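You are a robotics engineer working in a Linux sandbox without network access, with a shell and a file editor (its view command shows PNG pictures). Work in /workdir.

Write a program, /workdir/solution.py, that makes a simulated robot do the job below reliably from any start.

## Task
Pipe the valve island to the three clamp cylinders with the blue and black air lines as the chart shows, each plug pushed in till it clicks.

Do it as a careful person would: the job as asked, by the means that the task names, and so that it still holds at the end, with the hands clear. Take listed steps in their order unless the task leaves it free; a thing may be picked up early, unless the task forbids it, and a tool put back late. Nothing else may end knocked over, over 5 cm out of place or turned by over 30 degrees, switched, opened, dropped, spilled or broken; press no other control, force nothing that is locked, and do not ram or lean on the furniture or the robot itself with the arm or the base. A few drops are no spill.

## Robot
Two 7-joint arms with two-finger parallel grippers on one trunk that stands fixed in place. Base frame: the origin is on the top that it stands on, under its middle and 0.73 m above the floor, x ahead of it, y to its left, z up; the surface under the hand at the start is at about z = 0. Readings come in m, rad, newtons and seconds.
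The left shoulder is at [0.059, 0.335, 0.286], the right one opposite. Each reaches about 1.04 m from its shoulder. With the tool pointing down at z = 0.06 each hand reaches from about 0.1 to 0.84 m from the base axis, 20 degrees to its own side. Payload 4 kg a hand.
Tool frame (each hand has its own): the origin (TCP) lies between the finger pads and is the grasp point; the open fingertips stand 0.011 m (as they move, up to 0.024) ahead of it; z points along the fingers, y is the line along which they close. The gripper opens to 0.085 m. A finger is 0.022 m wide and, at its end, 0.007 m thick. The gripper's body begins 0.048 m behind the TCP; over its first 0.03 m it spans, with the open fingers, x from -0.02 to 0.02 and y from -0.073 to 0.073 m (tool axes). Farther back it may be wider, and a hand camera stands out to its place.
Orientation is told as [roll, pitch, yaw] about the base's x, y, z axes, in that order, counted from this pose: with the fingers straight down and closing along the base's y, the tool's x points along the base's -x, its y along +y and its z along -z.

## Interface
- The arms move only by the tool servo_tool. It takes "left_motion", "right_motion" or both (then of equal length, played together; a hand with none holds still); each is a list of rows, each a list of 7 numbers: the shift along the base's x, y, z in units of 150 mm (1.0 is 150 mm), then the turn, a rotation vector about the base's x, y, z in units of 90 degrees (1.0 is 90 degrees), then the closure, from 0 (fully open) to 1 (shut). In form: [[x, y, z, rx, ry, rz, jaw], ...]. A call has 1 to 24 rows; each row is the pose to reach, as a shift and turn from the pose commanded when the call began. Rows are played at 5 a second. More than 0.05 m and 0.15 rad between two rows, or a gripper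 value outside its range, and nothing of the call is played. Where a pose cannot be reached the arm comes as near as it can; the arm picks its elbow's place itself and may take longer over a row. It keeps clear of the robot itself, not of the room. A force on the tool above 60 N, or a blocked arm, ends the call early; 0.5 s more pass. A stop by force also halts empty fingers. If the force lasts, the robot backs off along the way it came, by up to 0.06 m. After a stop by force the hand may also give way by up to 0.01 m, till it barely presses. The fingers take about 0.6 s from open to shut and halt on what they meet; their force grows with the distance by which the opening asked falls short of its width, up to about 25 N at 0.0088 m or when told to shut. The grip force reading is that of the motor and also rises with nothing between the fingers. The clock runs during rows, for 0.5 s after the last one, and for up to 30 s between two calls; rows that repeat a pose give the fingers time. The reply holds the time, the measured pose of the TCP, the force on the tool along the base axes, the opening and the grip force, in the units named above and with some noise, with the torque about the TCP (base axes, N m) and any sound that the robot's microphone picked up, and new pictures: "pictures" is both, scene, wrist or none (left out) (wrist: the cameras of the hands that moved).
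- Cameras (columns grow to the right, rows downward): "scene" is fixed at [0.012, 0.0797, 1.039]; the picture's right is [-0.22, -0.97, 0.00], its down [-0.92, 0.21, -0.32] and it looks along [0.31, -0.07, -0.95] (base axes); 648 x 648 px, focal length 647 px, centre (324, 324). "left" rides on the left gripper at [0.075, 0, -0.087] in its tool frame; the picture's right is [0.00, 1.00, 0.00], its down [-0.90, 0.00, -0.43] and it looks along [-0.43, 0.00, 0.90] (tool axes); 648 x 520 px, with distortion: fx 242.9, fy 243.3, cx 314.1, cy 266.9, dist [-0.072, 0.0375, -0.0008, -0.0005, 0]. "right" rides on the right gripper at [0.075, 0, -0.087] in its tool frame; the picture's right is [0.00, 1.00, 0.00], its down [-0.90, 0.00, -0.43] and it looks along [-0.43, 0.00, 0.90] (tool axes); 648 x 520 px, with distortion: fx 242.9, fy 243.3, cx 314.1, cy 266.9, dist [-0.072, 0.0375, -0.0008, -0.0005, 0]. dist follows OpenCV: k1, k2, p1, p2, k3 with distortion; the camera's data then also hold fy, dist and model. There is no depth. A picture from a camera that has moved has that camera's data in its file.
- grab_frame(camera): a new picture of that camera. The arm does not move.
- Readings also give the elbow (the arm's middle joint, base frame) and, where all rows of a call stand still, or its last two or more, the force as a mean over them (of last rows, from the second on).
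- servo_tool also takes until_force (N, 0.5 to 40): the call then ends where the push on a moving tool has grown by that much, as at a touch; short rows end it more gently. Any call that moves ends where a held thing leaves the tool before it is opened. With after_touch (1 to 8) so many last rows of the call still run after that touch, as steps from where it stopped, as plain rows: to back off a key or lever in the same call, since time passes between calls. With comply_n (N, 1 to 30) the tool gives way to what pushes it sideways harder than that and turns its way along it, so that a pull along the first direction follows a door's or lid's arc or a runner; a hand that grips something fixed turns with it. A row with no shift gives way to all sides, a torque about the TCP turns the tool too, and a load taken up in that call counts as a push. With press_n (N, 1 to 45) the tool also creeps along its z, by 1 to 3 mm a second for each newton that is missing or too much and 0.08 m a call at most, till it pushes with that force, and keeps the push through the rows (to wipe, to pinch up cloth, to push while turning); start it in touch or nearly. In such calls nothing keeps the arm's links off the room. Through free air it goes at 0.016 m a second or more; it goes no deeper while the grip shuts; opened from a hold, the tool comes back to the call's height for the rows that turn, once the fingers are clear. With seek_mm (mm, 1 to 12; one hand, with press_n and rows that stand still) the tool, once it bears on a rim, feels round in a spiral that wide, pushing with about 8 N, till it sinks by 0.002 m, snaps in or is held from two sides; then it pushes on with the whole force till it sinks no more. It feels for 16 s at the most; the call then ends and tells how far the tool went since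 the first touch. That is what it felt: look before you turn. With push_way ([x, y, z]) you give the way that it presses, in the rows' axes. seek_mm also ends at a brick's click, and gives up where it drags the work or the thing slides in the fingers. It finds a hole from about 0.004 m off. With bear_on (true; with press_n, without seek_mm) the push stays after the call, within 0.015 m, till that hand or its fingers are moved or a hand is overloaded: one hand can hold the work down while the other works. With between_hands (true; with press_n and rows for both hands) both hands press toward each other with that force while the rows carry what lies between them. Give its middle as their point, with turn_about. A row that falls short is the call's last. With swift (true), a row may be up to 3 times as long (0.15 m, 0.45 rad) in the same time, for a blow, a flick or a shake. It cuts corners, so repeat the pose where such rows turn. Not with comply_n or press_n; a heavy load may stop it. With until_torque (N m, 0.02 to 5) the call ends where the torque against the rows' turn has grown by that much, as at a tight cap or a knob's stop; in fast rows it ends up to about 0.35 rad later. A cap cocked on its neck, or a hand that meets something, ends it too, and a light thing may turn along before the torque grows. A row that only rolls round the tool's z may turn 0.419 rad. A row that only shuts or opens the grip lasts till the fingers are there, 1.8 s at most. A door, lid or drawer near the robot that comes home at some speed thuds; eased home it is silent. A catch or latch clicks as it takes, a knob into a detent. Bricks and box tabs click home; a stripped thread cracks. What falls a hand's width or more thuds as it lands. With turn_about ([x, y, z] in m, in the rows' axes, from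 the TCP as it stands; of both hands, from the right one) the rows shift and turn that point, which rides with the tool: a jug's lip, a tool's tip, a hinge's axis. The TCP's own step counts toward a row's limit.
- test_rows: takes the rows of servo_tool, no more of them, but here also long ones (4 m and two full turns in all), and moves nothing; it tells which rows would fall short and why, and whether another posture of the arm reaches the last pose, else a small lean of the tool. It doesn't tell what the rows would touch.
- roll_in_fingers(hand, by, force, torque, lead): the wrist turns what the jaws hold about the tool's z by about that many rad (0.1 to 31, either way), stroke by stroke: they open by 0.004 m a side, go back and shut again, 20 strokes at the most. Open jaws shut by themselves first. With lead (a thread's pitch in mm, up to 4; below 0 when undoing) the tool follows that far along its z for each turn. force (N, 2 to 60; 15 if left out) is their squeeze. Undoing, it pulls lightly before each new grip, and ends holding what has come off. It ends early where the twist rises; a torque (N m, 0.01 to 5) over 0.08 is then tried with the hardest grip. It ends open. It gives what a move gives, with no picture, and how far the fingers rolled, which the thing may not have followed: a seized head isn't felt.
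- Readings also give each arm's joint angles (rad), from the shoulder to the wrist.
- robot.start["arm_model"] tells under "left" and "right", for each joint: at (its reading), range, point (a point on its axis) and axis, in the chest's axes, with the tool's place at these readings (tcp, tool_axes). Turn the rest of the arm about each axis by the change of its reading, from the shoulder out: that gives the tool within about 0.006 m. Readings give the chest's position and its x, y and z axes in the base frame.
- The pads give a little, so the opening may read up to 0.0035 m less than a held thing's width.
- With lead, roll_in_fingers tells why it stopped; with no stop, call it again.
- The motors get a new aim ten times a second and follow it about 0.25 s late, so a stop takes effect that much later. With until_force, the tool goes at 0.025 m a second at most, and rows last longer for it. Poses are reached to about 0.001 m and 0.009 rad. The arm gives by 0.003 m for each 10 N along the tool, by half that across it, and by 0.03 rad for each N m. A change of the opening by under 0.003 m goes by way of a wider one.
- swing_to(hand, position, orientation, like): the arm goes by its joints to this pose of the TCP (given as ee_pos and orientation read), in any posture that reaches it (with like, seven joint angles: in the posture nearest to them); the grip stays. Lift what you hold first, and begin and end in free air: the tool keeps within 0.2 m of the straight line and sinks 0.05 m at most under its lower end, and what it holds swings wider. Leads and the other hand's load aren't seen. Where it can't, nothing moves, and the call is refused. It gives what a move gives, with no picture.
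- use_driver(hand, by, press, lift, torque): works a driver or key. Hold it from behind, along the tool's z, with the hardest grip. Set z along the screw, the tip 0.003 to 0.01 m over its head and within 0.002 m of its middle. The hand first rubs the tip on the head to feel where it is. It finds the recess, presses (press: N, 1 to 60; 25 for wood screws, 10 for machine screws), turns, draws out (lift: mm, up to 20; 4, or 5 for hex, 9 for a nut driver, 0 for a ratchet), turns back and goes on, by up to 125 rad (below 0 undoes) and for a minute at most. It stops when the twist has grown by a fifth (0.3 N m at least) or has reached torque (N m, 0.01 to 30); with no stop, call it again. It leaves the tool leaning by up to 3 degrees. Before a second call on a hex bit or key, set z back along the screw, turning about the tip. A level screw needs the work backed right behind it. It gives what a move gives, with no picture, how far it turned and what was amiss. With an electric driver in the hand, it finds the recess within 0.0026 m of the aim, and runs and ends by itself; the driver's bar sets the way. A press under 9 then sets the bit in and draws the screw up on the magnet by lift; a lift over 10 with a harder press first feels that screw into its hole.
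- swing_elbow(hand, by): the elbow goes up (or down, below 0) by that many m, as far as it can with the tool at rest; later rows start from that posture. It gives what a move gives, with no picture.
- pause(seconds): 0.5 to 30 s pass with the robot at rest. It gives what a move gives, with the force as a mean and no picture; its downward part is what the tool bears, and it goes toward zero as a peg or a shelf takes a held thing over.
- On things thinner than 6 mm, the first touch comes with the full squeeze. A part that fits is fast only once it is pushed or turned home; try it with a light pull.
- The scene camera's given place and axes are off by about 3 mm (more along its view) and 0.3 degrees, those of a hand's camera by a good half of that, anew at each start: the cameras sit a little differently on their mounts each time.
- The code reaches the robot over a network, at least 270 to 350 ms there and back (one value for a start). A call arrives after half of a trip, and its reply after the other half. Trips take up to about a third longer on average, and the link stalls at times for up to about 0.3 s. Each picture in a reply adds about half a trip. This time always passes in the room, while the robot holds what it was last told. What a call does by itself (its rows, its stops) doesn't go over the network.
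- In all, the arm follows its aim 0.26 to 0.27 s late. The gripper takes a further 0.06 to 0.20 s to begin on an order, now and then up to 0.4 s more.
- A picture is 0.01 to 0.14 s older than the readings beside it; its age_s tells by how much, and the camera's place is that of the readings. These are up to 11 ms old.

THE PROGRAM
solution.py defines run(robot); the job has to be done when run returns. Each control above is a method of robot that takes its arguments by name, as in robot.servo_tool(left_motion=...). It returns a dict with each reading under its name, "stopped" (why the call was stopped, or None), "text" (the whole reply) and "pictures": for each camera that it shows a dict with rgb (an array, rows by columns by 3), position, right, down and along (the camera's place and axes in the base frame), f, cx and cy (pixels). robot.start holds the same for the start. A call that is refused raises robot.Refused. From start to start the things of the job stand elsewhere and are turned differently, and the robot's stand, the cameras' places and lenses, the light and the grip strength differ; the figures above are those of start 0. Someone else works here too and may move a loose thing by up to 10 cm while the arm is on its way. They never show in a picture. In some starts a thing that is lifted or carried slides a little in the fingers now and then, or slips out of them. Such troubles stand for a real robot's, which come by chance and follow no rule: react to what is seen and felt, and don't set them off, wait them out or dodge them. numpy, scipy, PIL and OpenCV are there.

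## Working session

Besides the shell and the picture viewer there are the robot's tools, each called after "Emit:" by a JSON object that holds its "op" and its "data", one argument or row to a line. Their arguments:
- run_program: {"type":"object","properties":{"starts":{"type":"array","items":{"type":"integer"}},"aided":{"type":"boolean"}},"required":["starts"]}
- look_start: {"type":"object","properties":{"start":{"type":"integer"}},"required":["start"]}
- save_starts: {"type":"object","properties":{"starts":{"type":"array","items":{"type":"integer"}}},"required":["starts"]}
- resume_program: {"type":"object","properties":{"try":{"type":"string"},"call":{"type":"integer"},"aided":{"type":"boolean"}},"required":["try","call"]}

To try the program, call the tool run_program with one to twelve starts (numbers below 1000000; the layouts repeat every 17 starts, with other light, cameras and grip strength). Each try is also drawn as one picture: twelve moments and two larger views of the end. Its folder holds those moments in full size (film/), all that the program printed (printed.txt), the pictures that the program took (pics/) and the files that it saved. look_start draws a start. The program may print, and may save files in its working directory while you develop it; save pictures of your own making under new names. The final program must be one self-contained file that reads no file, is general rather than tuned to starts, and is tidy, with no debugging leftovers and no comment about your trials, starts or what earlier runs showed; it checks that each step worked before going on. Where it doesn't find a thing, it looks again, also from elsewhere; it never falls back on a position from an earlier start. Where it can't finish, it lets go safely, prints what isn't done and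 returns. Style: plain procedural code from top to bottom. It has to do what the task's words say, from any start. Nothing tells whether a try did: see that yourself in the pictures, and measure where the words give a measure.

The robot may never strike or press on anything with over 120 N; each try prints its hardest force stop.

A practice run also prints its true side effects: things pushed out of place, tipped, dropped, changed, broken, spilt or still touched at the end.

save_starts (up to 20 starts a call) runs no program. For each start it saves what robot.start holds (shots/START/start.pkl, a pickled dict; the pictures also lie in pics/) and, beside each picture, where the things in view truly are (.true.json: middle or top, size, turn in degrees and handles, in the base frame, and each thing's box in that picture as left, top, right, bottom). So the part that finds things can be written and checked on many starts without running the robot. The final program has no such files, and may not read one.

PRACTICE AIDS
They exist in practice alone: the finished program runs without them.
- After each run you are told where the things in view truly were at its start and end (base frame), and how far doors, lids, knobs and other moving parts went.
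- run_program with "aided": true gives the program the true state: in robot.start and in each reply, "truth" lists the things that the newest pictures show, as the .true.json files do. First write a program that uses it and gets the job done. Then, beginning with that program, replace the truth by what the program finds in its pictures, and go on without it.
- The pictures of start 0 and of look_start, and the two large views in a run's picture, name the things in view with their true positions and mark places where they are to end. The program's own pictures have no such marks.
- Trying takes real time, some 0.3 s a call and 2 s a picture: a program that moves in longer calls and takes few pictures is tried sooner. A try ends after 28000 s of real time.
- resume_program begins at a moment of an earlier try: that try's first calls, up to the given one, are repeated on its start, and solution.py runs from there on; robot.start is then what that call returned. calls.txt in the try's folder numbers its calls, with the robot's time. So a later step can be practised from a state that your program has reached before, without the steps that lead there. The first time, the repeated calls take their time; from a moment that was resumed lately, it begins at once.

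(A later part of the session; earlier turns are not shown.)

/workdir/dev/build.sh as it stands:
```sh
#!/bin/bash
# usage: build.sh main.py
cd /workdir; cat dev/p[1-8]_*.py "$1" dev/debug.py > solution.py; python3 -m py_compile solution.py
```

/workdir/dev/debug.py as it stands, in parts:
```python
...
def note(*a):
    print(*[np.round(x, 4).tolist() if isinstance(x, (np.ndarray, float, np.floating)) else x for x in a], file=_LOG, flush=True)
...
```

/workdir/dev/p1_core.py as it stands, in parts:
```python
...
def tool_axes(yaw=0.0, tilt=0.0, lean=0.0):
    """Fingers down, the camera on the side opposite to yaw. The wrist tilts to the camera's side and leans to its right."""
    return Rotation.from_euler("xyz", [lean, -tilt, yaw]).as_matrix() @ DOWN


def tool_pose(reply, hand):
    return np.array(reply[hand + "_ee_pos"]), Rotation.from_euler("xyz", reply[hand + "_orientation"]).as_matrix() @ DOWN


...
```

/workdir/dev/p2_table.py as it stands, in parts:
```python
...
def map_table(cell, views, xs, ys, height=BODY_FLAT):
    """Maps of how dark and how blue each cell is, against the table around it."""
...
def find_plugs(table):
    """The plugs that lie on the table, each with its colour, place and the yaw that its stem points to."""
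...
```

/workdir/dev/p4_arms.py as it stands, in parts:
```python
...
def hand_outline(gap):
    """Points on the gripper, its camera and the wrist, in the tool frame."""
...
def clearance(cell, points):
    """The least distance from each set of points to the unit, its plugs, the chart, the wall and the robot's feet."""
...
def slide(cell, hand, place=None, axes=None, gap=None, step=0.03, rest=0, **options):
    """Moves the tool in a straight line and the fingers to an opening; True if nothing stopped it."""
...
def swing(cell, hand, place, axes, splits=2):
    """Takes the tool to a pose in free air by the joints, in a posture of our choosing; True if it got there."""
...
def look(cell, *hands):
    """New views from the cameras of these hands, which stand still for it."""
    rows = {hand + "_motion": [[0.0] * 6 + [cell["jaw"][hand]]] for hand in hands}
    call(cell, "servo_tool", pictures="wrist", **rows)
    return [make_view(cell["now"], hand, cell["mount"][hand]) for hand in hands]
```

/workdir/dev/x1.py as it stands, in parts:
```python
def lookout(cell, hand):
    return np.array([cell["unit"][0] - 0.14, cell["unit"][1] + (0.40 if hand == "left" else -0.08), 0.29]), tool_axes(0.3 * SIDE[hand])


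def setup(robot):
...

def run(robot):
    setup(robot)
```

Emit:
{"op": "run_program", "data": {
  "starts": [8,9,10,11,12,13,14,15,16,4]
}}

```text
start 8: the program ran to its end; ended at 11 s after 5 calls; force stops 0; side effects: none; picture: runs/008_start8/film.png
truly, at the start (base frame, m): blue air line middle [0.17, -0.15, 0.003]; blue air plug middle [0.199, 0.102, 0.007], turned -33.0 degrees; blue air plug middle [0.185, -0.413, 0.007], turned 172.0 degrees; black air line middle [0.198, -0.022, 0.003]; black air plug middle [0.239, 0.246, 0.007], turned -7.0 degrees; black air plug middle [0.157, -0.289, 0.007], turned 171.0 degrees; black air line middle [0.208, -0.058, 0.003]; black air plug middle [0.182, 0.208, 0.007], turned 0.0 degrees; black air plug middle [0.243, -0.325, 0.007], turned -175.0 degrees; blue air line middle [0.374, 0.04, 0.003]; blue air plug middle [0.35, 0.308, 0.007], turned 5.0 degrees; blue air plug middle [0.411, -0.227, 0.007], turned -171.0 degrees; black air line middle [0.311, -0.113, 0.003]; black air plug middle [0.322, 0.157, 0.007], turned -2.0 degrees; black air plug middle [0.299, -0.382, 0.007], turned 178.0 degrees; blue air line middle [0.4, -0.041, 0.003]
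truly, at the end (base frame, m): blue air line middle [0.17, -0.15, 0.003]; blue air plug middle [0.199, 0.102, 0.007], turned -33.0 degrees; blue air plug middle [0.185, -0.413, 0.007], turned 172.0 degrees; black air line middle [0.198, -0.022, 0.003]; black air plug middle [0.239, 0.246, 0.007], turned -7.0 degrees; black air plug middle [0.157, -0.289, 0.007], turned 171.0 degrees; black air line middle [0.208, -0.058, 0.003]; black air plug middle [0.182, 0.208, 0.007], turned 0.0 degrees; black air plug middle [0.243, -0.325, 0.007], turned -175.0 degrees; blue air line middle [0.374, 0.04, 0.003]; blue air plug middle [0.35, 0.308, 0.007], turned 5.0 degrees; blue air plug middle [0.411, -0.227, 0.007], turned -171.0 degrees; black air line middle [0.311, -0.113, 0.003]; black air plug middle [0.322, 0.157, 0.007], turned -2.0 degrees; black air plug middle [0.299, -0.382, 0.007], turned 178.0 degrees; blue air line middle [0.4, -0.041, 0.003]

start 9: the program ran to its end; ended at 10 s after 5 calls; force stops 0; side effects: none; picture: runs/008_start9/film.png
truly, at the start (base frame, m): blue air line middle [0.188, -0.086, 0.003]; blue air plug middle [0.201, 0.184, 0.007], turned -3.0 degrees; blue air plug middle [0.174, -0.355, 0.007], turned 177.0 degrees; black air line middle [0.326, -0.145, 0.003]; black air plug middle [0.243, 0.112, 0.007], turned 19.0 degrees; black air plug middle [0.394, -0.406, 0.007], turned -167.0 degrees; black air line middle [0.253, -0.021, 0.003]; black air plug middle [0.303, 0.245, 0.007], turned -10.0 degrees; black air plug middle [0.203, -0.286, 0.007], turned 169.0 degrees; blue air line middle [0.372, 0.079, 0.003]; blue air plug middle [0.388, 0.348, 0.007], turned -4.0 degrees; blue air plug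 middle [0.39, -0.188, 0.007], turned -165.0 degrees; black air line middle [0.401, -0.102, 0.003]; black air plug middle [0.391, 0.163, 0.007], turned 5.0 degrees; black air plug middle [0.434, -0.364, 0.007], turned -179.0 degrees; blue air line middle [0.414, -0.027, 0.003]
truly, at the end (base frame, m): blue air line middle [0.188, -0.086, 0.003]; blue air plug middle [0.201, 0.184, 0.007], turned -3.0 degrees; blue air plug middle [0.174, -0.355, 0.007], turned 177.0 degrees; black air line middle [0.326, -0.145, 0.003]; black air plug middle [0.243, 0.112, 0.007], turned 19.0 degrees; black air plug middle [0.394, -0.406, 0.007], turned -167.0 degrees; black air line middle [0.253, -0.021, 0.003]; black air plug middle [0.303, 0.245, 0.007], turned -10.0 degrees; black air plug middle [0.203, -0.286, 0.007], turned 169.0 degrees; blue air line middle [0.372, 0.079, 0.003]; blue air plug middle [0.388, 0.348, 0.007], turned -4.0 degrees; blue air plug middle [0.39, -0.188, 0.007], turned -165.0 degrees; black air line middle [0.401, -0.102, 0.003]; black air plug middle [0.391, 0.163, 0.007], turned 5.0 degrees; black air plug middle [0.434, -0.364, 0.007], turned -179.0 degrees; blue air line middle [0.414, -0.027, 0.003]

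start 10: the program ran to its end; ended at 11 s after 5 calls; force stops 0; side effects: none; picture: runs/008_start10/film.png
truly, at the start (base frame, m): blue air line middle [0.182, -0.017, 0.003]; blue air plug middle [0.15, 0.251, 0.007], turned 7.0 degrees; blue air plug middle [0.214, -0.285, 0.007], turned -172.0 degrees; black air line middle [0.341, 0.071, 0.003]; black air plug middle [0.346, 0.336, 0.007], turned 2.0 degrees; black air plug middle [0.318, -0.189, 0.007], turned -171.0 degrees; black air line middle [0.356, -0.164, 0.003]; black air plug middle [0.315, 0.103, 0.007], turned 9.0 degrees; black air plug middle [0.396, -0.431, 0.007], turned -172.0 degrees; blue air line middle [0.402, 0.0, 0.003]; blue air plug middle [0.451, 0.264, 0.007], turned -9.0 degrees; blue air plug middle [0.35, -0.264, 0.007], turned 168.0 degrees; black air line middle [0.261, 0.054, 0.003]; black air plug middle [0.311, 0.319, 0.007], turned -12.0 degrees; black air plug middle [0.238, -0.213, 0.007], turned -179.0 degrees; blue air line middle [0.412, 0.093, 0.003]
truly, at the end (base frame, m): blue air line middle [0.182, -0.017, 0.003]; blue air plug middle [0.15, 0.251, 0.007], turned 7.0 degrees; blue air plug middle [0.214, -0.285, 0.007], turned -172.0 degrees; black air line middle [0.341, 0.071, 0.003]; black air plug middle [0.346, 0.336, 0.007], turned 2.0 degrees; black air plug middle [0.318, -0.189, 0.007], turned -171.0 degrees; black air line middle [0.356, -0.164, 0.003]; black air plug middle [0.315, 0.103, 0.007], turned 9.0 degrees; black air plug middle [0.396, -0.431, 0.007], turned -172.0 degrees; blue air line middle [0.402, 0.0, 0.003]; blue air plug middle [0.451, 0.264, 0.007], turned -9.0 degrees; blue air plug middle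 [0.35, -0.264, 0.007], turned 168.0 degrees; black air line middle [0.261, 0.054, 0.003]; black air plug middle [0.311, 0.319, 0.007], turned -12.0 degrees; black air plug middle [0.238, -0.213, 0.007], turned -179.0 degrees; blue air line middle [0.412, 0.093, 0.003]

start 11: the program ran to its end; ended at 12 s after 5 calls; force stops 0; side effects: none; picture: runs/008_start11/film.png
truly, at the start (base frame, m): blue air line middle [0.137, -0.07, 0.005]; blue air plug middle [0.136, 0.181, 0.007], turned -27.0 degrees; blue air plug middle [0.169, -0.328, 0.007], turned 178.0 degrees; black air line middle [0.217, 0.117, 0.005]; black air plug middle [0.187, 0.344, 0.007], turned 48.0 degrees; black air plug middle [0.158, -0.13, 0.007], turned -169.0 degrees; black air line middle [0.206, 0.005, 0.003]; black air plug middle [0.158, 0.27, 0.007], turned 11.0 degrees; black air plug middle [0.249, -0.261, 0.007], turned -171.0 degrees; blue air line middle [0.295, 0.083, 0.003]; blue air plug middle [0.305, 0.352, 0.007], turned -2.0 degrees; blue air plug middle [0.285, -0.187, 0.007], turned 178.0 degrees; black air line middle [0.319, -0.033, 0.003]; black air plug middle [0.329, 0.235, 0.007], turned -2.0 degrees; black air plug middle [0.308, -0.299, 0.007], turned 169.0 degrees; blue air line middle [0.349, 0.021, 0.003]
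truly, at the end (base frame, m): blue air line middle [0.137, -0.07, 0.005]; blue air plug middle [0.136, 0.181, 0.007], turned -27.0 degrees; blue air plug middle [0.169, -0.328, 0.007], turned 178.0 degrees; black air line middle [0.217, 0.117, 0.005]; black air plug middle [0.187, 0.344, 0.007], turned 48.0 degrees; black air plug middle [0.158, -0.13, 0.007], turned -169.0 degrees; black air line middle [0.206, 0.005, 0.003]; black air plug middle [0.158, 0.27, 0.007], turned 11.0 degrees; black air plug middle [0.249, -0.261, 0.007], turned -171.0 degrees; blue air line middle [0.295, 0.083, 0.003]; blue air plug middle [0.305, 0.352, 0.007], turned -2.0 degrees; blue air plug middle [0.285, -0.187, 0.007], turned 178.0 degrees; black air line middle [0.319, -0.033, 0.003]; black air plug middle [0.329, 0.235, 0.007], turned -2.0 degrees; black air plug middle [0.308, -0.299, 0.007], turned 169.0 degrees; blue air line middle [0.349, 0.021, 0.003]

start 12: the program ran to its end; ended at 10 s after 5 calls; force stops 0; side effects: none; picture: runs/008_start12/film.png
truly, at the start (base frame, m): blue air line middle [0.171, -0.062, 0.003]; blue air plug middle [0.146, 0.206, 0.007], turned 5.0 degrees; blue air plug middle [0.196, -0.331, 0.007], turned -175.0 degrees; black air line middle [0.305, -0.002, 0.003]; black air plug middle [0.343, 0.261, 0.007], turned -9.0 degrees; black air plug middle [0.272, -0.262, 0.007], turned -173.0 degrees; black air line middle [0.301, -0.189, 0.003]; black air plug middle [0.294, 0.074, 0.007], turned -15.0 degrees; black air plug middle [0.33, -0.457, 0.007], turned -177.0 degrees; blue air line middle [0.358, -0.069, 0.003]; blue air plug middle [0.375, 0.2, 0.007], turned -4.0 degrees; blue air plug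 middle [0.341, -0.339, 0.007], turned 176.0 degrees; black air line middle [0.415, -0.167, 0.003]; black air plug middle [0.455, 0.099, 0.007], turned -9.0 degrees; black air plug middle [0.375, -0.433, 0.007], turned 172.0 degrees; blue air line middle [0.405, 0.006, 0.003]
truly, at the end (base frame, m): blue air line middle [0.171, -0.062, 0.003]; blue air plug middle [0.146, 0.206, 0.007], turned 5.0 degrees; blue air plug middle [0.196, -0.331, 0.007], turned -175.0 degrees; black air line middle [0.305, -0.002, 0.003]; black air plug middle [0.343, 0.261, 0.007], turned -9.0 degrees; black air plug middle [0.272, -0.262, 0.007], turned -173.0 degrees; black air line middle [0.301, -0.189, 0.003]; black air plug middle [0.294, 0.074, 0.007], turned -15.0 degrees; black air plug middle [0.33, -0.457, 0.007], turned -177.0 degrees; blue air line middle [0.358, -0.069, 0.003]; blue air plug middle [0.375, 0.2, 0.007], turned -4.0 degrees; blue air plug middle [0.341, -0.339, 0.007], turned 176.0 degrees; black air line middle [0.415, -0.167, 0.003]; black air plug middle [0.455, 0.099, 0.007], turned -9.0 degrees; black air plug middle [0.375, -0.433, 0.007], turned 172.0 degrees; blue air line middle [0.405, 0.006, 0.003]

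start 13: the program ran to its end; ended at 10 s after 5 calls; force stops 0; side effects: none; picture: runs/008_start13/film.png
truly, at the start (base frame, m): blue air line middle [0.169, 0.004, 0.003]; blue air plug middle [0.148, 0.273, 0.007], turned 4.0 degrees; blue air plug middle [0.189, -0.266, 0.007], turned -176.0 degrees; black air line middle [0.267, -0.024, 0.003]; black air plug middle [0.264, 0.246, 0.007], turned 1.0 degrees; black air plug middle [0.27, -0.294, 0.007], turned -179.0 degrees; black air line middle [0.31, -0.113, 0.003]; black air plug middle [0.328, 0.156, 0.007], turned -13.0 degrees; black air plug middle [0.312, -0.383, 0.007], turned 180.0 degrees; blue air line middle [0.351, 0.029, 0.003]; blue air plug middle [0.357, 0.299, 0.007], turned 0.0 degrees; blue air plug middle [0.334, -0.24, 0.007], turned 176.0 degrees; black air line middle [0.335, -0.043, 0.003]; black air plug middle [0.302, 0.223, 0.007], turned 7.0 degrees; black air plug middle [0.376, -0.307, 0.007], turned -177.0 degrees; blue air line middle [0.453, 0.036, 0.003]
truly, at the end (base frame, m): blue air line middle [0.169, 0.004, 0.003]; blue air plug middle [0.148, 0.273, 0.007], turned 4.0 degrees; blue air plug middle [0.189, -0.266, 0.007], turned -176.0 degrees; black air line middle [0.267, -0.024, 0.003]; black air plug middle [0.264, 0.246, 0.007], turned 1.0 degrees; black air plug middle [0.27, -0.294, 0.007], turned -179.0 degrees; black air line middle [0.31, -0.113, 0.003]; black air plug middle [0.328, 0.156, 0.007], turned -13.0 degrees; black air plug middle [0.312, -0.383, 0.007], turned 180.0 degrees; blue air line middle [0.351, 0.029, 0.003]; blue air plug middle [0.357, 0.299, 0.007], turned 0.0 degrees; blue air plug middle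 [0.334, -0.24, 0.007], turned 176.0 degrees; black air line middle [0.335, -0.043, 0.003]; black air plug middle [0.302, 0.223, 0.007], turned 7.0 degrees; black air plug middle [0.376, -0.307, 0.007], turned -177.0 degrees; blue air line middle [0.453, 0.036, 0.003]

start 14: the program ran to its end; ended at 13 s after 5 calls; force stops 0; side effects: none; picture: runs/008_start14/film.png
truly, at the start (base frame, m): blue air line middle [0.246, -0.245, 0.004]; blue air plug middle [0.243, 0.024, 0.007], turned 2.0 degrees; blue air plug middle [0.244, -0.514, 0.007], turned 179.0 degrees; black air line middle [0.234, -0.119, 0.003]; black air plug middle [0.278, 0.148, 0.007], turned -9.0 degrees; black air plug middle [0.197, -0.385, 0.007], turned 173.0 degrees; black air line middle [0.352, -0.234, 0.003]; black air plug middle [0.288, 0.027, 0.007], turned 14.0 degrees; black air plug middle [0.417, -0.496, 0.007], turned -166.0 degrees; blue air line middle [0.373, -0.083, 0.003]; blue air plug middle [0.379, 0.186, 0.007], turned -4.0 degrees; blue air plug middle [0.344, -0.351, 0.007], turned 170.0 degrees; black air line middle [0.464, -0.169, 0.003]; black air plug middle [0.464, 0.101, 0.007], turned 0.0 degrees; black air plug middle [0.464, -0.439, 0.007], turned -180.0 degrees; blue air line middle [0.424, -0.047, 0.003]
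truly, at the end (base frame, m): blue air line middle [0.246, -0.245, 0.004]; blue air plug middle [0.243, 0.024, 0.007], turned 2.0 degrees; blue air plug middle [0.244, -0.514, 0.007], turned 179.0 degrees; black air line middle [0.234, -0.119, 0.003]; black air plug middle [0.278, 0.148, 0.007], turned -9.0 degrees; black air plug middle [0.197, -0.385, 0.007], turned 173.0 degrees; black air line middle [0.352, -0.234, 0.003]; black air plug middle [0.288, 0.027, 0.007], turned 14.0 degrees; black air plug middle [0.417, -0.496, 0.007], turned -166.0 degrees; blue air line middle [0.373, -0.083, 0.003]; blue air plug middle [0.379, 0.186, 0.007], turned -4.0 degrees; blue air plug middle [0.344, -0.351, 0.007], turned 170.0 degrees; black air line middle [0.464, -0.169, 0.003]; black air plug middle [0.464, 0.101, 0.007], turned 0.0 degrees; black air plug middle [0.464, -0.439, 0.007], turned -180.0 degrees; blue air line middle [0.424, -0.047, 0.003]

start 15: the program ran to its end; ended at 11 s after 5 calls; force stops 0; side effects: none; picture: runs/008_start15/film.png
truly, at the start (base frame, m): blue air line middle [0.197, 0.035, 0.003]; blue air plug middle [0.218, 0.305, 0.007], turned -4.0 degrees; blue air plug middle [0.175, -0.234, 0.007], turned 176.0 degrees; black air line middle [0.281, 0.029, 0.003]; black air plug middle [0.286, 0.299, 0.007], turned -1.0 degrees; black air plug middle [0.277, -0.241, 0.007], turned 179.0 degrees; black air line middle [0.326, -0.026, 0.003]; black air plug middle [0.312, 0.244, 0.007], turned 4.0 degrees; black air plug middle [0.347, -0.296, 0.007], turned -177.0 degrees; blue air line middle [0.348, 0.051, 0.003]; blue air plug middle [0.33, 0.321, 0.007], turned 3.0 degrees; blue air plug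 middle [0.358, -0.219, 0.007], turned -177.0 degrees; black air line middle [0.422, -0.045, 0.003]; black air plug middle [0.389, 0.216, 0.007], turned 19.0 degrees; black air plug middle [0.444, -0.31, 0.007], turned -172.0 degrees; blue air line middle [0.416, 0.012, 0.006]
truly, at the end (base frame, m): blue air line middle [0.197, 0.035, 0.003]; blue air plug middle [0.218, 0.305, 0.007], turned -4.0 degrees; blue air plug middle [0.175, -0.234, 0.007], turned 176.0 degrees; black air line middle [0.281, 0.029, 0.003]; black air plug middle [0.286, 0.299, 0.007], turned -1.0 degrees; black air plug middle [0.277, -0.241, 0.007], turned 179.0 degrees; black air line middle [0.326, -0.026, 0.003]; black air plug middle [0.312, 0.244, 0.007], turned 4.0 degrees; black air plug middle [0.347, -0.296, 0.007], turned -177.0 degrees; blue air line middle [0.348, 0.051, 0.003]; blue air plug middle [0.33, 0.321, 0.007], turned 3.0 degrees; blue air plug middle [0.358, -0.219, 0.007], turned -177.0 degrees; black air line middle [0.422, -0.045, 0.003]; black air plug middle [0.389, 0.216, 0.007], turned 19.0 degrees; black air plug middle [0.444, -0.31, 0.007], turned -172.0 degrees; blue air line middle [0.416, 0.012, 0.006]

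start 16: the program ran to its end; ended at 10 s after 5 calls; force stops 0; side effects: none; picture: runs/008_start16/film.png
truly, at the start (base frame, m): blue air line middle [0.181, -0.036, 0.003]; blue air plug middle [0.198, 0.232, 0.007], turned -8.0 degrees; blue air plug middle [0.18, -0.305, 0.007], turned 178.0 degrees; black air line middle [0.21, 0.075, 0.003]; black air plug middle [0.162, 0.339, 0.007], turned 5.0 degrees; black air plug middle [0.264, -0.188, 0.007], turned -168.0 degrees; black air line middle [0.269, -0.083, 0.003]; black air plug middle [0.307, 0.184, 0.007], turned -8.0 degrees; black air plug middle [0.233, -0.351, 0.007], turned 173.0 degrees; blue air line middle [0.385, -0.044, 0.005]; blue air plug middle [0.464, 0.213, 0.007], turned -21.0 degrees; blue air plug middle [0.339, -0.308, 0.007], turned 171.0 degrees; black air line middle [0.432, 0.036, 0.003]; black air plug middle [0.41, 0.305, 0.007], turned -1.0 degrees; black air plug middle [0.451, -0.234, 0.007], turned -175.0 degrees; blue air line middle [0.381, 0.035, 0.003]
truly, at the end (base frame, m): blue air line middle [0.181, -0.036, 0.003]; blue air plug middle [0.198, 0.232, 0.007], turned -8.0 degrees; blue air plug middle [0.18, -0.305, 0.007], turned 178.0 degrees; black air line middle [0.21, 0.075, 0.003]; black air plug middle [0.162, 0.339, 0.007], turned 5.0 degrees; black air plug middle [0.264, -0.188, 0.007], turned -168.0 degrees; black air line middle [0.269, -0.083, 0.003]; black air plug middle [0.307, 0.184, 0.007], turned -8.0 degrees; black air plug middle [0.233, -0.351, 0.007], turned 173.0 degrees; blue air line middle [0.385, -0.044, 0.005]; blue air plug middle [0.464, 0.213, 0.007], turned -21.0 degrees; blue air plug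 middle [0.339, -0.308, 0.007], turned 171.0 degrees; black air line middle [0.432, 0.036, 0.003]; black air plug middle [0.41, 0.305, 0.007], turned -1.0 degrees; black air plug middle [0.451, -0.234, 0.007], turned -175.0 degrees; blue air line middle [0.381, 0.035, 0.003]

start 4: the program ran to its end; ended at 11 s after 5 calls; force stops 0; side effects: none; picture: runs/008_start4/film.png
truly, at the start (base frame, m): blue air line middle [0.201, 0.155, 0.003]; blue air plug middle [0.246, 0.421, 0.007], turned -10.0 degrees; blue air plug middle [0.156, -0.111, 0.007], turned 170.0 degrees; black air line middle [0.283, 0.095, 0.003]; black air plug middle [0.307, 0.364, 0.007], turned -5.0 degrees; black air plug middle [0.261, -0.174, 0.007], turned 175.0 degrees; black air line middle [0.402, -0.046, 0.003]; black air plug middle [0.456, 0.216, 0.007], turned -12.0 degrees; black air plug middle [0.346, -0.308, 0.007], turned 171.0 degrees; blue air line middle [0.459, 0.178, 0.003]; blue air plug middle [0.462, 0.448, 0.007], turned -1.0 degrees; blue air plug middle [0.455, -0.092, 0.007], turned 179.0 degrees; black air line middle [0.387, 0.011, 0.004]; black air plug middle [0.408, 0.278, 0.007], turned -11.0 degrees; black air plug middle [0.385, -0.256, 0.007], turned 171.0 degrees; blue air line middle [0.38, 0.071, 0.004]
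truly, at the end (base frame, m): blue air line middle [0.201, 0.155, 0.003]; blue air plug middle [0.246, 0.421, 0.007], turned -10.0 degrees; blue air plug middle [0.156, -0.111, 0.007], turned 170.0 degrees; black air line middle [0.283, 0.095, 0.003]; black air plug middle [0.307, 0.364, 0.007], turned -5.0 degrees; black air plug middle [0.261, -0.174, 0.007], turned 175.0 degrees; black air line middle [0.402, -0.046, 0.003]; black air plug middle [0.456, 0.216, 0.007], turned -12.0 degrees; black air plug middle [0.346, -0.308, 0.007], turned 171.0 degrees; blue air line middle [0.459, 0.178, 0.003]; blue air plug middle [0.462, 0.448, 0.007], turned -1.0 degrees; blue air plug middle [0.455, -0.092, 0.007], turned 179.0 degrees; black air line middle [0.387, 0.011, 0.004]; black air plug middle [0.408, 0.278, 0.007], turned -11.0 degrees; black air plug middle [0.385, -0.256, 0.007], turned 171.0 degrees; blue air line middle [0.38, 0.071, 0.004]
```

```bash
cd /workdir; for i in 4 8 14; do cat runs/008_start$i/log.txt | cut -c1-230; done; grep -h "^unit\|^\[(\|^None\|False\|STOP\|REF" runs/008_start*/log.txt | cut -c1-160
```

```text
unit [0.4767, -0.0748] 0.6234
  #1 2s (1.1) swing   l p[0.3369, 0.3251, 0.2899] o[0, 0, 17] F[0.1, 0.7, 0.6] g0.0851 e0.45  
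True
  #2 5s (1.0) swing   r p[0.4361, -0.055, 0.3599] o[0, -34, 0] F[0.2, 0.0, 0.3] g0.0850 e-0.31  
True
  #3 6s (2.1) servo pic1  l p[0.3368, 0.3251, 0.2899] o[0, 0, 17] F[0.2, 0.5, -0.4] g0.0851 e0.45 r p[0.4363, -0.0552, 0.3597] o[0, -34, 0] F[-0.1, 1.2, -0.3] g0.0850 e-0.31  {'left_mean force': [-0.05, -0.14, -0.09], 'right_mean 
[('1', 'black', 'A IN'), ('2', 'blue', 'B OUT'), ('3', 'blue', 'A OUT'), ('4', 'black', 'C IN'), ('5', 'blue', 'C OUT'), ('6', 'black', 'B IN')]
  #4 9s (1.6) swing   r p[0.3362, -0.1552, 0.2896] o[0, 0, -17] F[0.7, 0.7, 0.0] g0.0850 e-0.33  
True
  #5 10s (1.9) servo pic2  l p[0.3369, 0.3251, 0.2899] o[0, 0, 17] F[0.7, 0.3, -0.7] g0.0851 e0.45 r p[0.3364, -0.1551, 0.2895] o[0, 0, -17] F[0.4, -0.5, -0.3] g0.0850 e-0.33  {'left_mean force': [0.07, 0.04, -0.08], 'right_mean f
unit [0.476, -0.0741] 0.1384 [array([-1.9,  0.6,  2.9]), array([-1. ,  0.5,  3. ])]
unit [0.4258, -0.2234] 0.4762
  #1 3s (1.2) swing   l p[0.2855, 0.1766, 0.2902] o[0, 0, 17] F[0.5, 0.2, 0.6] g0.0853 e0.32  
True
  #2 6s (1.9) swing   r p[0.3857, -0.2039, 0.3598] o[0, -34, 0] F[-0.1, -0.5, 0.3] g0.0853 e-0.35  
True
  #3 7s (2.8) servo pic1  l p[0.2857, 0.1768, 0.2902] o[0, 0, 17] F[0.1, 0.3, 0.1] g0.0853 e0.32 r p[0.386, -0.2039, 0.3597] o[0, -34, 0] F[0.0, 0.0, -0.4] g0.0853 e-0.35  {'left_mean force': [0.01, -0.41, 0.26], 'right_mean force
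[('1', 'black', 'A IN'), ('2', 'blue', 'B OUT'), ('3', 'blue', 'A OUT'), ('4', 'black', 'C IN'), ('5', 'blue', 'C OUT'), ('6', 'black', 'B IN')]
  #4 10s (1.6) swing   r p[0.286, -0.3038, 0.2901] o[0, 0, -17] F[0.3, -0.4, -0.3] g0.0853 e-0.35  
True
  #5 11s (2.2) servo pic2  l p[0.2857, 0.1768, 0.2902] o[0, 0, 17] F[-0.2, 0.4, 0.2] g0.0853 e0.32 r p[0.2862, -0.3037, 0.2901] o[0, 0, -17] F[-0.3, -0.3, 0.2] g0.0853 e-0.35  {'left_mean force': [0.14, 0.1, 0.25], 'right_mean for
unit [0.4248, -0.2232] 0.1349 [array([ 1.9, -0.9, -0.3]), array([ 0.4, -0.3, -1.3])]
unit [0.475, -0.2744] 0.4251
  #1 5s (2.6) swing   l p[0.335, 0.1254, 0.2899] o[0, 0, 17] F[-0.2, 0.3, -0.3] g0.0851 e0.28  
True
  #2 8s (1.8) swing   r p[0.4349, -0.2544, 0.3604] o[0, -34, 0] F[0.9, -0.1, -0.1] g0.0852 e-0.47  
True
  #3 9s (2.7) servo pic1  l p[0.3352, 0.1253, 0.2898] o[0, 0, 17] F[0.1, -0.5, -0.7] g0.0851 e0.29 r p[0.435, -0.2544, 0.3605] o[0, -34, 0] F[-1.0, -1.1, -0.1] g0.0852 e-0.47  {'left_mean force': [0.15, 0.09, -0.13], 'right_mean f
[('1', 'black', 'A IN'), ('2', 'blue', 'B OUT'), ('3', 'blue', 'A OUT'), ('4', 'black', 'C IN'), ('5', 'blue', 'C OUT'), ('6', 'black', 'B IN')]
  #4 12s (1.2) swing   r p[0.3348, -0.3541, 0.2895] o[0, 0, -17] F[0.6, -0.2, -0.3] g0.0852 e-0.46  
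True
  #5 13s (2.4) servo pic2  l p[0.3352, 0.1253, 0.2898] o[0, 0, 17] F[-1.0, -0.8, 0.1] g0.0851 e0.29 r p[0.335, -0.354, 0.2896] o[0, 0, -17] F[0.1, -0.4, 0.0] g0.0852 e-0.46  {'left_mean force': [0.46, -0.46, -0.12], 'right_mean fo
unit [0.4754, -0.2731] 0.1338 [array([ 0.6, -2.1,  0. ]), array([-0.9,  0.3,  0.3])]
unit [0.4787, -0.1663] 0.5248
[('1', 'black', 'A IN'), ('2', 'blue', 'B OUT'), ('3', 'blue', 'A OUT'), ('4', 'black', 'C IN'), ('5', 'blue', 'C OUT'), ('6', 'black', 'B IN')]
unit [0.4759, -0.1738] 0.1061 [array([ 0.1, -0.8,  2.3]), array([-0.4, -0.5,  0.5])]
unit [0.4231, -0.1239] 0.5735
[('1', 'black', 'A IN'), ('2', 'blue', 'B OUT'), ('3', 'blue', 'A OUT'), ('4', 'black', 'C IN'), ('5', 'blue', 'C OUT'), ('6', 'black', 'B IN')]
unit [0.4262, -0.1232] 0.1053 [array([-2.3, -0.1, -0.2]), array([-3.1, -0.6,  3. ])]
unit [0.4744, -0.2245] 0.4752
[('1', 'black', 'A IN'), ('2', 'blue', 'B OUT'), ('3', 'blue', 'A OUT'), ('4', 'black', 'C IN'), ('5', 'blue', 'C OUT'), ('6', 'black', 'B IN')]
unit [0.475, -0.2235] 0.1062 [array([-3. , -0.2,  2.1]), array([-1.5,  0.9,  3.8])]
unit [0.4777, -0.1745] 0.525
[('1', 'black', 'A IN'), ('2', 'blue', 'B OUT'), ('3', 'blue', 'A OUT'), ('4', 'black', 'C IN'), ('5', 'blue', 'C OUT'), ('6', 'black', 'B IN')]
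unit [0.4765, -0.1725] 0.1192 [array([-1. , -1.2,  0.9]), array([-0.3,  1. ,  3.2])]
unit [0.475, -0.2744] 0.4251
[('1', 'black', 'A IN'), ('2', 'blue', 'B OUT'), ('3', 'blue', 'A OUT'), ('4', 'black', 'C IN'), ('5', 'blue', 'C OUT'), ('6', 'black', 'B IN')]
unit [0.4754, -0.2731] 0.1338 [array([ 0.6, -2.1,  0. ]), array([-0.9,  0.3,  0.3])]
unit [0.475, -0.121] 0.5756
[('1', 'black', 'A IN'), ('2', 'blue', 'B OUT'), ('3', 'blue', 'A OUT'), ('4', 'black', 'C IN'), ('5', 'blue', 'C OUT'), ('6', 'black', 'B IN')]
unit [0.4749, -0.1234] 0.1255 [array([ 0.9, -1.1, -0.4]), array([-0.4, -1.8, -1.3])]
unit [0.4729, -0.1723] 0.5241
[('1', 'black', 'A IN'), ('2', 'blue', 'B OUT'), ('3', 'blue', 'A OUT'), ('4', 'black', 'C IN'), ('5', 'blue', 'C OUT'), ('6', 'black', 'B IN')]
unit [0.4759, -0.1731] 0.1142 [array([-0.9,  0.2,  1.4]), array([-0.1,  0.2, -3.1])]
unit [0.4767, -0.0748] 0.6234
[('1', 'black', 'A IN'), ('2', 'blue', 'B OUT'), ('3', 'blue', 'A OUT'), ('4', 'black', 'C IN'), ('5', 'blue', 'C OUT'), ('6', 'black', 'B IN')]
unit [0.476, -0.0741] 0.1384 [array([-1.9,  0.6,  2.9]), array([-1. ,  0.5,  3. ])]
unit [0.4258, -0.2234] 0.4762
[('1', 'black', 'A IN'), ('2', 'blue', 'B OUT'), ('3', 'blue', 'A OUT'), ('4', 'black', 'C IN'), ('5', 'blue', 'C OUT'), ('6', 'black', 'B IN')]
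unit [0.4248, -0.2232] 0.1349 [array([ 1.9, -0.9, -0.3]), array([ 0.4, -0.3, -1.3])]
unit [0.4757, -0.1756] 0.5277
[('1', 'black', 'A IN'), ('2', 'blue', 'B OUT'), ('3', 'blue', 'A OUT'), ('4', 'black', 'C IN'), ('5', 'blue', 'C OUT'), ('6', 'black', 'B IN')]
unit [0.4758, -0.1729] 0.1008 [array([-1.8, -1.1,  3.6]), array([ 0.2,  1.2, -2.9])]
```

```bash
cd /workdir; python3 - <<'E'
s=open('dev/x1.py').read()
s=s[:s.index('def run(robot)')]
s+='''
def near_look(cell, hand, plug):
    view = look(cell, hand)[0]
    c = plug["place"]
    table = map_table(cell, [view], (c[0] - 0.11, c[0] + 0.09), (c[1] - 0.09, c[1] + 0.09))
    found = [p for p in find_plugs(table) if p["colour"] == plug["colour"]]
    p = min(found, key=lambda p: np.linalg.norm(p["place"] - c))
    note("plug", p["place"], np.degrees(p["yaw"]), p["fit"])
    return p


def run(robot):
    cell, views = setup(robot)
    x, y = cell["unit"]
    table = map_table(cell, views, (0.09, x + 0.1), (y - 0.45, cell["wall"]))
    plugs = [p for p in find_plugs(table) if p["fit"] > 0.33 and -0.13 < p["place"][1] - y < 0.41]
    plugs.sort(key=lambda p: -p["place"][0])
    for plug in plugs[:2]:
        note("target", plug["colour"], plug["place"], x - plug["place"][0], np.degrees(plug["yaw"]))
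        hand = "left" if plug["place"][1] > y + 0.15 else "right"
        other = "left" if hand == "right" else "right"
        swing(cell, other, *lookout(cell, other))
        if MODE == "press":
            axes = tool_axes(0)
            swing(cell, hand, np.array([min(plug["place"][0] + 0.01, x - 0.03), plug["place"][1], 0.13]), axes)
            plug = near_look(cell, hand, plug)
            at = np.array([min(plug["place"][0] - 0.003, x - 0.014), plug["place"][1], 0.045])
            slide(cell, hand, at + (0, 0, 0.03), gap=0.006)
            slide(cell, hand, at, rest=1)
            slide(cell, hand, at - (0, 0, 0.012), step=0.0015, until_force=3)
            look(cell, hand)
            at = tool_pose(cell["now"], hand)[0]
            slide(cell, hand, at - (0.07, 0, 0.0005), step=0.007, rest=1, pictures="wrist")
            slide(cell, hand, at + (-0.04, 0, 0.08), gap=0.08)
            near_look(cell, hand, plug)
        else:
            lean = np.radians(30) * (1 if plug["yaw"] < 0 else -1)
            axes = tool_axes(plug["yaw"], 0, lean)
            at = np.r_[plug["place"], 0.007] - 0.0242 * axes[:, 2]
            note("room", clearance(cell, at + hand_outline(0.022) @ axes.T))
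            swing(cell, hand, at - 0.06 * axes[:, 2], axes)
            slide(cell, hand, gap=0.022)
            plug = near_look(cell, hand, plug)
            axes = tool_axes(plug["yaw"], 0, lean)
            at = np.r_[plug["place"], 0.007] - 0.0242 * axes[:, 2]
            slide(cell, hand, at - 0.015 * axes[:, 2], axes)
            slide(cell, hand, at, axes, step=0.003, until_force=12, pictures="wrist")
            slide(cell, hand, gap=0, pictures="wrist")
            slide(cell, hand, at + (-0.08, 0, 0.03), pictures="wrist")
            slide(cell, hand, at + (-0.08, 0, 0.004))
            slide(cell, hand, gap=0.03)
            slide(cell, hand, at + (-0.08, 0, 0) - 0.06 * axes[:, 2])
            near_look(cell, hand, plug)
'''
open('dev/x2.py','w').write(s+'MODE="press"\n')
open('dev/x3.py','w').write(s+'MODE="lean"\n')
E
dev/build.sh dev/x2.py
```

```text
(no output)
```

Emit:
{"op": "run_program", "data": {
  "starts": [3,14]
}}

```text
start 3: the program ran to its end; ended at 60 s after 25 calls; force stops 0; side effects: none; picture: runs/009_start3/film.png
truly, at the start (base frame, m): blue air line middle [0.203, -0.008, 0.003]; blue air plug middle [0.2, 0.258, 0.007], turned -10.0 degrees; blue air plug middle [0.216, -0.276, 0.007], turned -179.0 degrees; black air line middle [0.246, 0.11, 0.003]; black air plug middle [0.219, 0.376, 0.007], turned 1.0 degrees; black air plug middle [0.276, -0.157, 0.007], turned -176.0 degrees; black air line middle [0.203, 0.095, 0.004]; black air plug middle [0.276, 0.355, 0.007], turned -13.0 degrees; black air plug middle [0.14, -0.167, 0.007], turned 165.0 degrees; blue air line middle [0.317, 0.02, 0.003]; blue air plug middle [0.302, 0.29, 0.007], turned 3.0 degrees; blue air plug middle [0.332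, -0.249, 0.007], turned -177.0 degrees; black air line middle [0.46, 0.083, 0.003]; black air plug middle [0.464, 0.353, 0.007], turned -1.0 degrees; black air plug middle [0.454, -0.187, 0.007], turned 179.0 degrees; blue air line middle [0.417, 0.016, 0.003]
truly, at the end (base frame, m): blue air line middle [0.203, -0.008, 0.003]; blue air plug middle [0.2, 0.258, 0.007], turned -10.0 degrees; blue air plug middle [0.216, -0.276, 0.007], turned -179.0 degrees; black air line middle [0.246, 0.11, 0.003]; black air plug middle [0.219, 0.376, 0.007], turned 1.0 degrees; black air plug middle [0.276, -0.157, 0.007], turned -176.0 degrees; black air line middle [0.203, 0.095, 0.004]; black air plug middle [0.276, 0.355, 0.007], turned -13.0 degrees; black air plug middle [0.14, -0.167, 0.007], turned 165.0 degrees; blue air line middle [0.317, 0.02, 0.003]; blue air plug middle [0.302, 0.29, 0.007], turned 3.0 degrees; blue air plug middle [0.332, -0.249, 0.007], turned -177.0 degrees; black air line middle [0.459, 0.083, 0.003]; black air plug middle [0.464, 0.353, 0.007], turned -1.0 degrees; black air plug middle [0.454, -0.187, 0.007], turned 179.0 degrees; blue air line middle [0.417, 0.016, 0.003]

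start 14: the program ran to its end; ended at 51 s after 25 calls; force stops 0; side effects: none; picture: runs/009_start14/film.png
truly, at the start (base frame, m): blue air line middle [0.246, -0.245, 0.004]; blue air plug middle [0.243, 0.024, 0.007], turned 2.0 degrees; blue air plug middle [0.244, -0.514, 0.007], turned 179.0 degrees; black air line middle [0.234, -0.119, 0.003]; black air plug middle [0.278, 0.148, 0.007], turned -9.0 degrees; black air plug middle [0.197, -0.385, 0.007], turned 173.0 degrees; black air line middle [0.352, -0.234, 0.003]; black air plug middle [0.288, 0.027, 0.007], turned 14.0 degrees; black air plug middle [0.417, -0.496, 0.007], turned -166.0 degrees; blue air line middle [0.373, -0.083, 0.003]; blue air plug middle [0.379, 0.186, 0.007], turned -4.0 degrees; blue air plug middle [0.344, -0.351, 0.007], turned 170.0 degrees; black air line middle [0.464, -0.169, 0.003]; black air plug middle [0.464, 0.101, 0.007], turned 0.0 degrees; black air plug middle [0.464, -0.439, 0.007], turned -180.0 degrees; blue air line middle [0.424, -0.047, 0.003]
truly, at the end (base frame, m): blue air line middle [0.246, -0.245, 0.004]; blue air plug middle [0.243, 0.024, 0.007], turned 2.0 degrees; blue air plug middle [0.244, -0.514, 0.007], turned 179.0 degrees; black air line middle [0.234, -0.119, 0.003]; black air plug middle [0.278, 0.148, 0.007], turned -9.0 degrees; black air plug middle [0.197, -0.385, 0.007], turned 173.0 degrees; black air line middle [0.352, -0.234, 0.003]; black air plug middle [0.288, 0.027, 0.007], turned 14.0 degrees; black air plug middle [0.417, -0.496, 0.007], turned -166.0 degrees; blue air line middle [0.373, -0.083, 0.003]; blue air plug middle [0.379, 0.186, 0.007], turned -4.0 degrees; blue air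 plug middle [0.344, -0.351, 0.007], turned 170.0 degrees; black air line middle [0.464, -0.169, 0.003]; black air plug middle [0.46, 0.101, 0.007], turned 2.0 degrees; black air plug middle [0.464, -0.439, 0.007], turned -180.0 degrees; blue air line middle [0.424, -0.047, 0.003]
```

```bash
cd /workdir; for i in 3 14; do tail -n +12 runs/009_start$i/log.txt | cut -c1-200; done; ls runs/009_start3/pics | grep png | tr '\n' ' '
```

```text
target black [0.4535, -0.181] 0.0228 -91.0087
  #6 26s (1.1) swing   l p[0.336, 0.2762, 0.2903] o[0, 0, 17] F[-0.3, 0.3, -0.8] g0.0853 e0.34  
  #7 28s (1.7) swing   r p[0.4459, -0.1809, 0.1296] o[0, 0, 0] F[1.0, -0.2, 0.6] g0.0856 e-0.30  
  #8 29s (2.1) servo pic3  r p[0.4458, -0.1809, 0.1299] o[0, 0, 0] F[-0.7, 0.0, -0.1] g0.0856 e-0.29  {'left_mean force': [0.2, -0.39, -0.06], 'right_mean force': [-0.11, 0.4, 0.13]}
plug [0.4529, -0.1805] -89.988 0.4397
  #9 31s (1.3) servo   r p[0.4501, -0.1804, 0.0751] o[0, 0, 0] F[-1.0, 0.9, -0.2] g0.0067 e-0.28  
  #10 32s (1.0) servo   r p[0.4502, -0.181, 0.0447] o[0, 0, 0] F[0.2, 0.2, 1.0] g0.0067 e-0.28  
  #11 34s (1.7) servo  {'until_force': 3} r p[0.4503, -0.1806, 0.0382] o[0, 0, 0] F[0.2, 0.4, 0.8] g0.0067 e-0.27 STOP stopped in row 7 (right hand): the force on the tool changed by as much as was as
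  #12 36s (2.4) servo pic4  r p[0.4502, -0.1806, 0.0382] o[0, 0, 0] F[0.0, 0.3, 0.6] g0.0067 e-0.27  {'left_mean force': [-0.06, 0.01, 0.03], 'right_mean force': [0.1, 0.49, 0.08]}
  #13 39s (3.4) servo pic5  r p[0.3806, -0.1803, 0.0379] o[0, 0, 0] F[0.2, -0.2, 0.3] g0.0067 e-0.26  
  #14 40s (0.8) servo   r p[0.41, -0.1809, 0.1185] o[0, 0, 0] F[-0.2, -0.4, 0.0] g0.0803 e-0.29  
  #15 42s (2.0) servo pic6  r p[0.4099, -0.1808, 0.118] o[0, 0, 0] F[0.3, 0.5, 0.5] g0.0803 e-0.29  {'left_mean force': [0.37, 0.52, 0.01], 'right_mean force': [-0.42, -0.36, 0.06]}
plug [0.4529, -0.1804] -90.024 0.3932
target blue [0.428, 0.278] 0.0482 89.6132
  #16 44s (1.4) swing   r p[0.3367, -0.2034, 0.29] o[0, 0, -17] F[-0.1, 0.2, 0.0] g0.0803 e-0.33  
  #17 47s (1.5) swing   l p[0.4378, 0.2778, 0.1298] o[0, 0, 0] F[0.0, 0.3, -0.5] g0.0853 e0.39  
  #18 48s (2.3) servo pic7  l p[0.4378, 0.2778, 0.1297] o[0, 0, 0] F[-0.4, 0.8, 0.2] g0.0853 e0.39  {'left_mean force': [0.01, -0.01, -0.03], 'right_mean force': [0.27, -0.1, -0.04]}
plug [0.4279, 0.2783] 87.3819 0.5484
  #19 49s (0.8) servo   l p[0.4242, 0.2783, 0.0749] o[0, 0, 0] F[0.5, 0.4, -0.2] g0.0054 e0.39  
  #20 51s (0.9) servo   l p[0.4248, 0.2787, 0.0448] o[0, 0, 0] F[-0.5, 0.1, 0.1] g0.0054 e0.38  
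  #21 53s (1.5) servo  {'until_force': 3} l p[0.4261, 0.2784, 0.038] o[0, 0, 0] F[-0.7, 0.6, -0.1] g0.0054 e0.38 STOP stopped in row 7 (left hand): the force on the tool changed by as much as was aske
  #22 54s (2.0) servo pic8  l p[0.4263, 0.2784, 0.0381] o[0, 0, 0] F[0.1, 0.2, -0.6] g0.0054 e0.38  {'left_mean force': [-0.06, -0.2, 0.2], 'right_mean force': [0.18, -0.07, 0.17]}
  #23 57s (3.6) servo pic9  l p[0.3567, 0.2781, 0.0378] o[0, 0, 0] F[-0.3, 0.4, 0.2] g0.0054 e0.36  
  #24 59s (0.8) servo   l p[0.3852, 0.2791, 0.1182] o[0, 0, 0] F[0.4, 0.1, -0.3] g0.0807 e0.39  
  #25 60s (1.8) servo pic10  l p[0.3851, 0.279, 0.1178] o[0, 0, 0] F[-0.3, -0.2, 0.4] g0.0807 e0.39  {'left_mean force': [-0.29, 0.09, -0.29], 'right_mean force': [-0.29, -0.18, 0.18]}
plug [0.4274, 0.2784] 86.9687 0.5403
target black [0.4614, 0.0937] 0.0142 102.9475
  #6 15s (1.1) swing   r p[0.3358, -0.3531, 0.2901] o[0, 0, -17] F[0.3, -0.4, 0.4] g0.0852 e-0.47  
  #7 17s (2.4) swing   l p[0.4458, 0.0937, 0.1298] o[0, 0, 0] F[0.3, -0.2, -0.4] g0.0851 e0.22  
  #8 18s (1.6) servo pic3  l p[0.4456, 0.0936, 0.1303] o[0, 0, 0] F[0.2, 0.2, 0.2] g0.0851 e0.22  {'left_mean force': [-0.02, 0.08, 0.02], 'right_mean force': [0.19, 0.15, 0.07]}
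plug [0.4631, 0.0941] 92.7116 0.3744
  #9 20s (1.1) servo   l p[0.46, 0.0964, 0.0746] o[0, 0, 0] F[0.2, 0.9, 1.1] g0.0070 e0.20  
  #10 21s (1.4) servo   l p[0.46, 0.0928, 0.0441] o[0, 0, 0] F[0.4, -0.5, -0.5] g0.0070 e0.19  
  #11 24s (1.8) servo  {'until_force': 3} l p[0.4605, 0.0928, 0.0381] o[0, 0, 0] F[0.5, 0.7, -0.8] g0.0070 e0.19 STOP stopped in row 8 (left hand): the force on the tool changed by as much as was aske
  #12 25s (2.0) servo pic4  l p[0.4605, 0.0928, 0.0381] o[0, 0, 0] F[0.1, -0.2, -0.3] g0.0070 e0.19  {'left_mean force': [-0.08, -0.06, 0.14], 'right_mean force': [-0.18, 0.04, 0.01]}
  #13 28s (4.5) servo pic5  l p[0.3906, 0.0929, 0.0372] o[0, 0, 0] F[0.1, -0.1, -0.3] g0.0070 e0.19  
  #14 30s (1.4) servo   l p[0.4204, 0.0949, 0.1195] o[0, 0, 0] F[-0.7, -1.2, -0.6] g0.0805 e0.22  
  #15 31s (1.7) servo pic6  l p[0.4201, 0.0949, 0.119] o[0, 0, 0] F[0.1, 0.0, -0.6] g0.0805 e0.22  {'left_mean force': [-0.1, 0.49, -0.15], 'right_mean force': [-0.17, 0.28, 0.28]}
plug [0.4584, 0.0942] 100.8827 0.3898
target blue [0.4295, -0.3101] 0.046 -87.3157
  #16 33s (1.9) swing   l p[0.3354, 0.1267, 0.2895] o[0, 0, 17] F[-0.5, 0.2, -0.9] g0.0805 e0.29  
  #17 37s (2.8) swing   r p[0.4393, -0.3097, 0.1297] o[0, 0, 0] F[0.2, -0.2, -0.3] g0.0852 e-0.42  
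  #18 38s (1.6) servo pic7  r p[0.4393, -0.3099, 0.13] o[0, 0, 0] F[0.3, -0.4, -0.8] g0.0852 e-0.42  {'left_mean force': [0.02, -0.26, 0.14], 'right_mean force': [0.09, -0.43, 0.23]}
plug [0.4307, -0.3103] -87.4479 0.5393
  #19 40s (0.9) servo   r p[0.4297, -0.3106, 0.0745] o[0, 0, 0] F[-0.3, 0.4, -0.2] g0.0066 e-0.42  
  #20 41s (1.5) servo   r p[0.4269, -0.3086, 0.0437] o[0, 0, 0] F[-0.2, 0.3, 0.3] g0.0066 e-0.41  
  #21 43s (1.7) servo  {'until_force': 3} r p[0.4271, -0.3111, 0.0379] o[0, 0, 0] F[0.3, -0.2, 0.3] g0.0066 e-0.41 STOP stopped in row 7 (right hand): the force on the tool changed by as much as was a
  #22 44s (1.9) servo pic8  r p[0.4271, -0.3111, 0.038] o[0, 0, 0] F[-0.8, 0.5, 0.8] g0.0066 e-0.41  {'left_mean force': [-0.21, -0.3, -0.21], 'right_mean force': [-0.13, -0.02, 0.56]}
  #23 48s (4.1) servo pic9  r p[0.3565, -0.3094, 0.0378] o[0, 0, 0] F[-0.9, 0.9, -0.9] g0.0066 e-0.39  
  #24 50s (1.5) servo   r p[0.387, -0.3124, 0.1171] o[0, 0, 0] F[0.5, 0.2, -0.9] g0.0795 e-0.42  
  #25 51s (1.7) servo pic10  r p[0.3875, -0.3124, 0.1175] o[0, 0, 0] F[0.9, -0.5, 0.0] g0.0795 e-0.42  {'left_mean force': [-0.32, 0.08, -0.16], 'right_mean force': [-0.26, -0.06, -0.09]}
plug [0.4297, -0.3102] -89.8649 0.5468
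000_left.png 000_right.png 000_scene.png 004_left.png 004_right.png 007_left.png 007_right.png 011_right.png 016_right.png 017_right.png 020_right.png 024_left.png 029_left.png 030_left.png 033_left.png 
```

```bash
cd /workdir; python3 - <<'E'
s=open('dev/x2.py').read()
s=s.replace("""            look(cell, hand)
            at = tool_pose(cell["now"], hand)[0]
            slide(cell, hand, at - (0.07, 0, 0.0005), step=0.007, rest=1, pictures="wrist")""","""            at = tool_pose(cell["now"], hand)[0]
            slide(cell, hand, at - (0, 0, 0.002), rest=2, pictures="wrist")
            at = tool_pose(cell["now"], hand)[0]
            slide(cell, hand, at - (0.07, 0, 0), step=0.007, rest=1, pictures="wrist")""")
s=s.replace("for plug in plugs[:2]:","for plug, MODE in zip(plugs[:1] * 2, ('press', 'lean')):\n        if MODE == 'lean': plug = plugs[1]")
open('dev/x2.py','w').write(s)
E
dev/build.sh dev/x2.py
```

```text
(no output)
```

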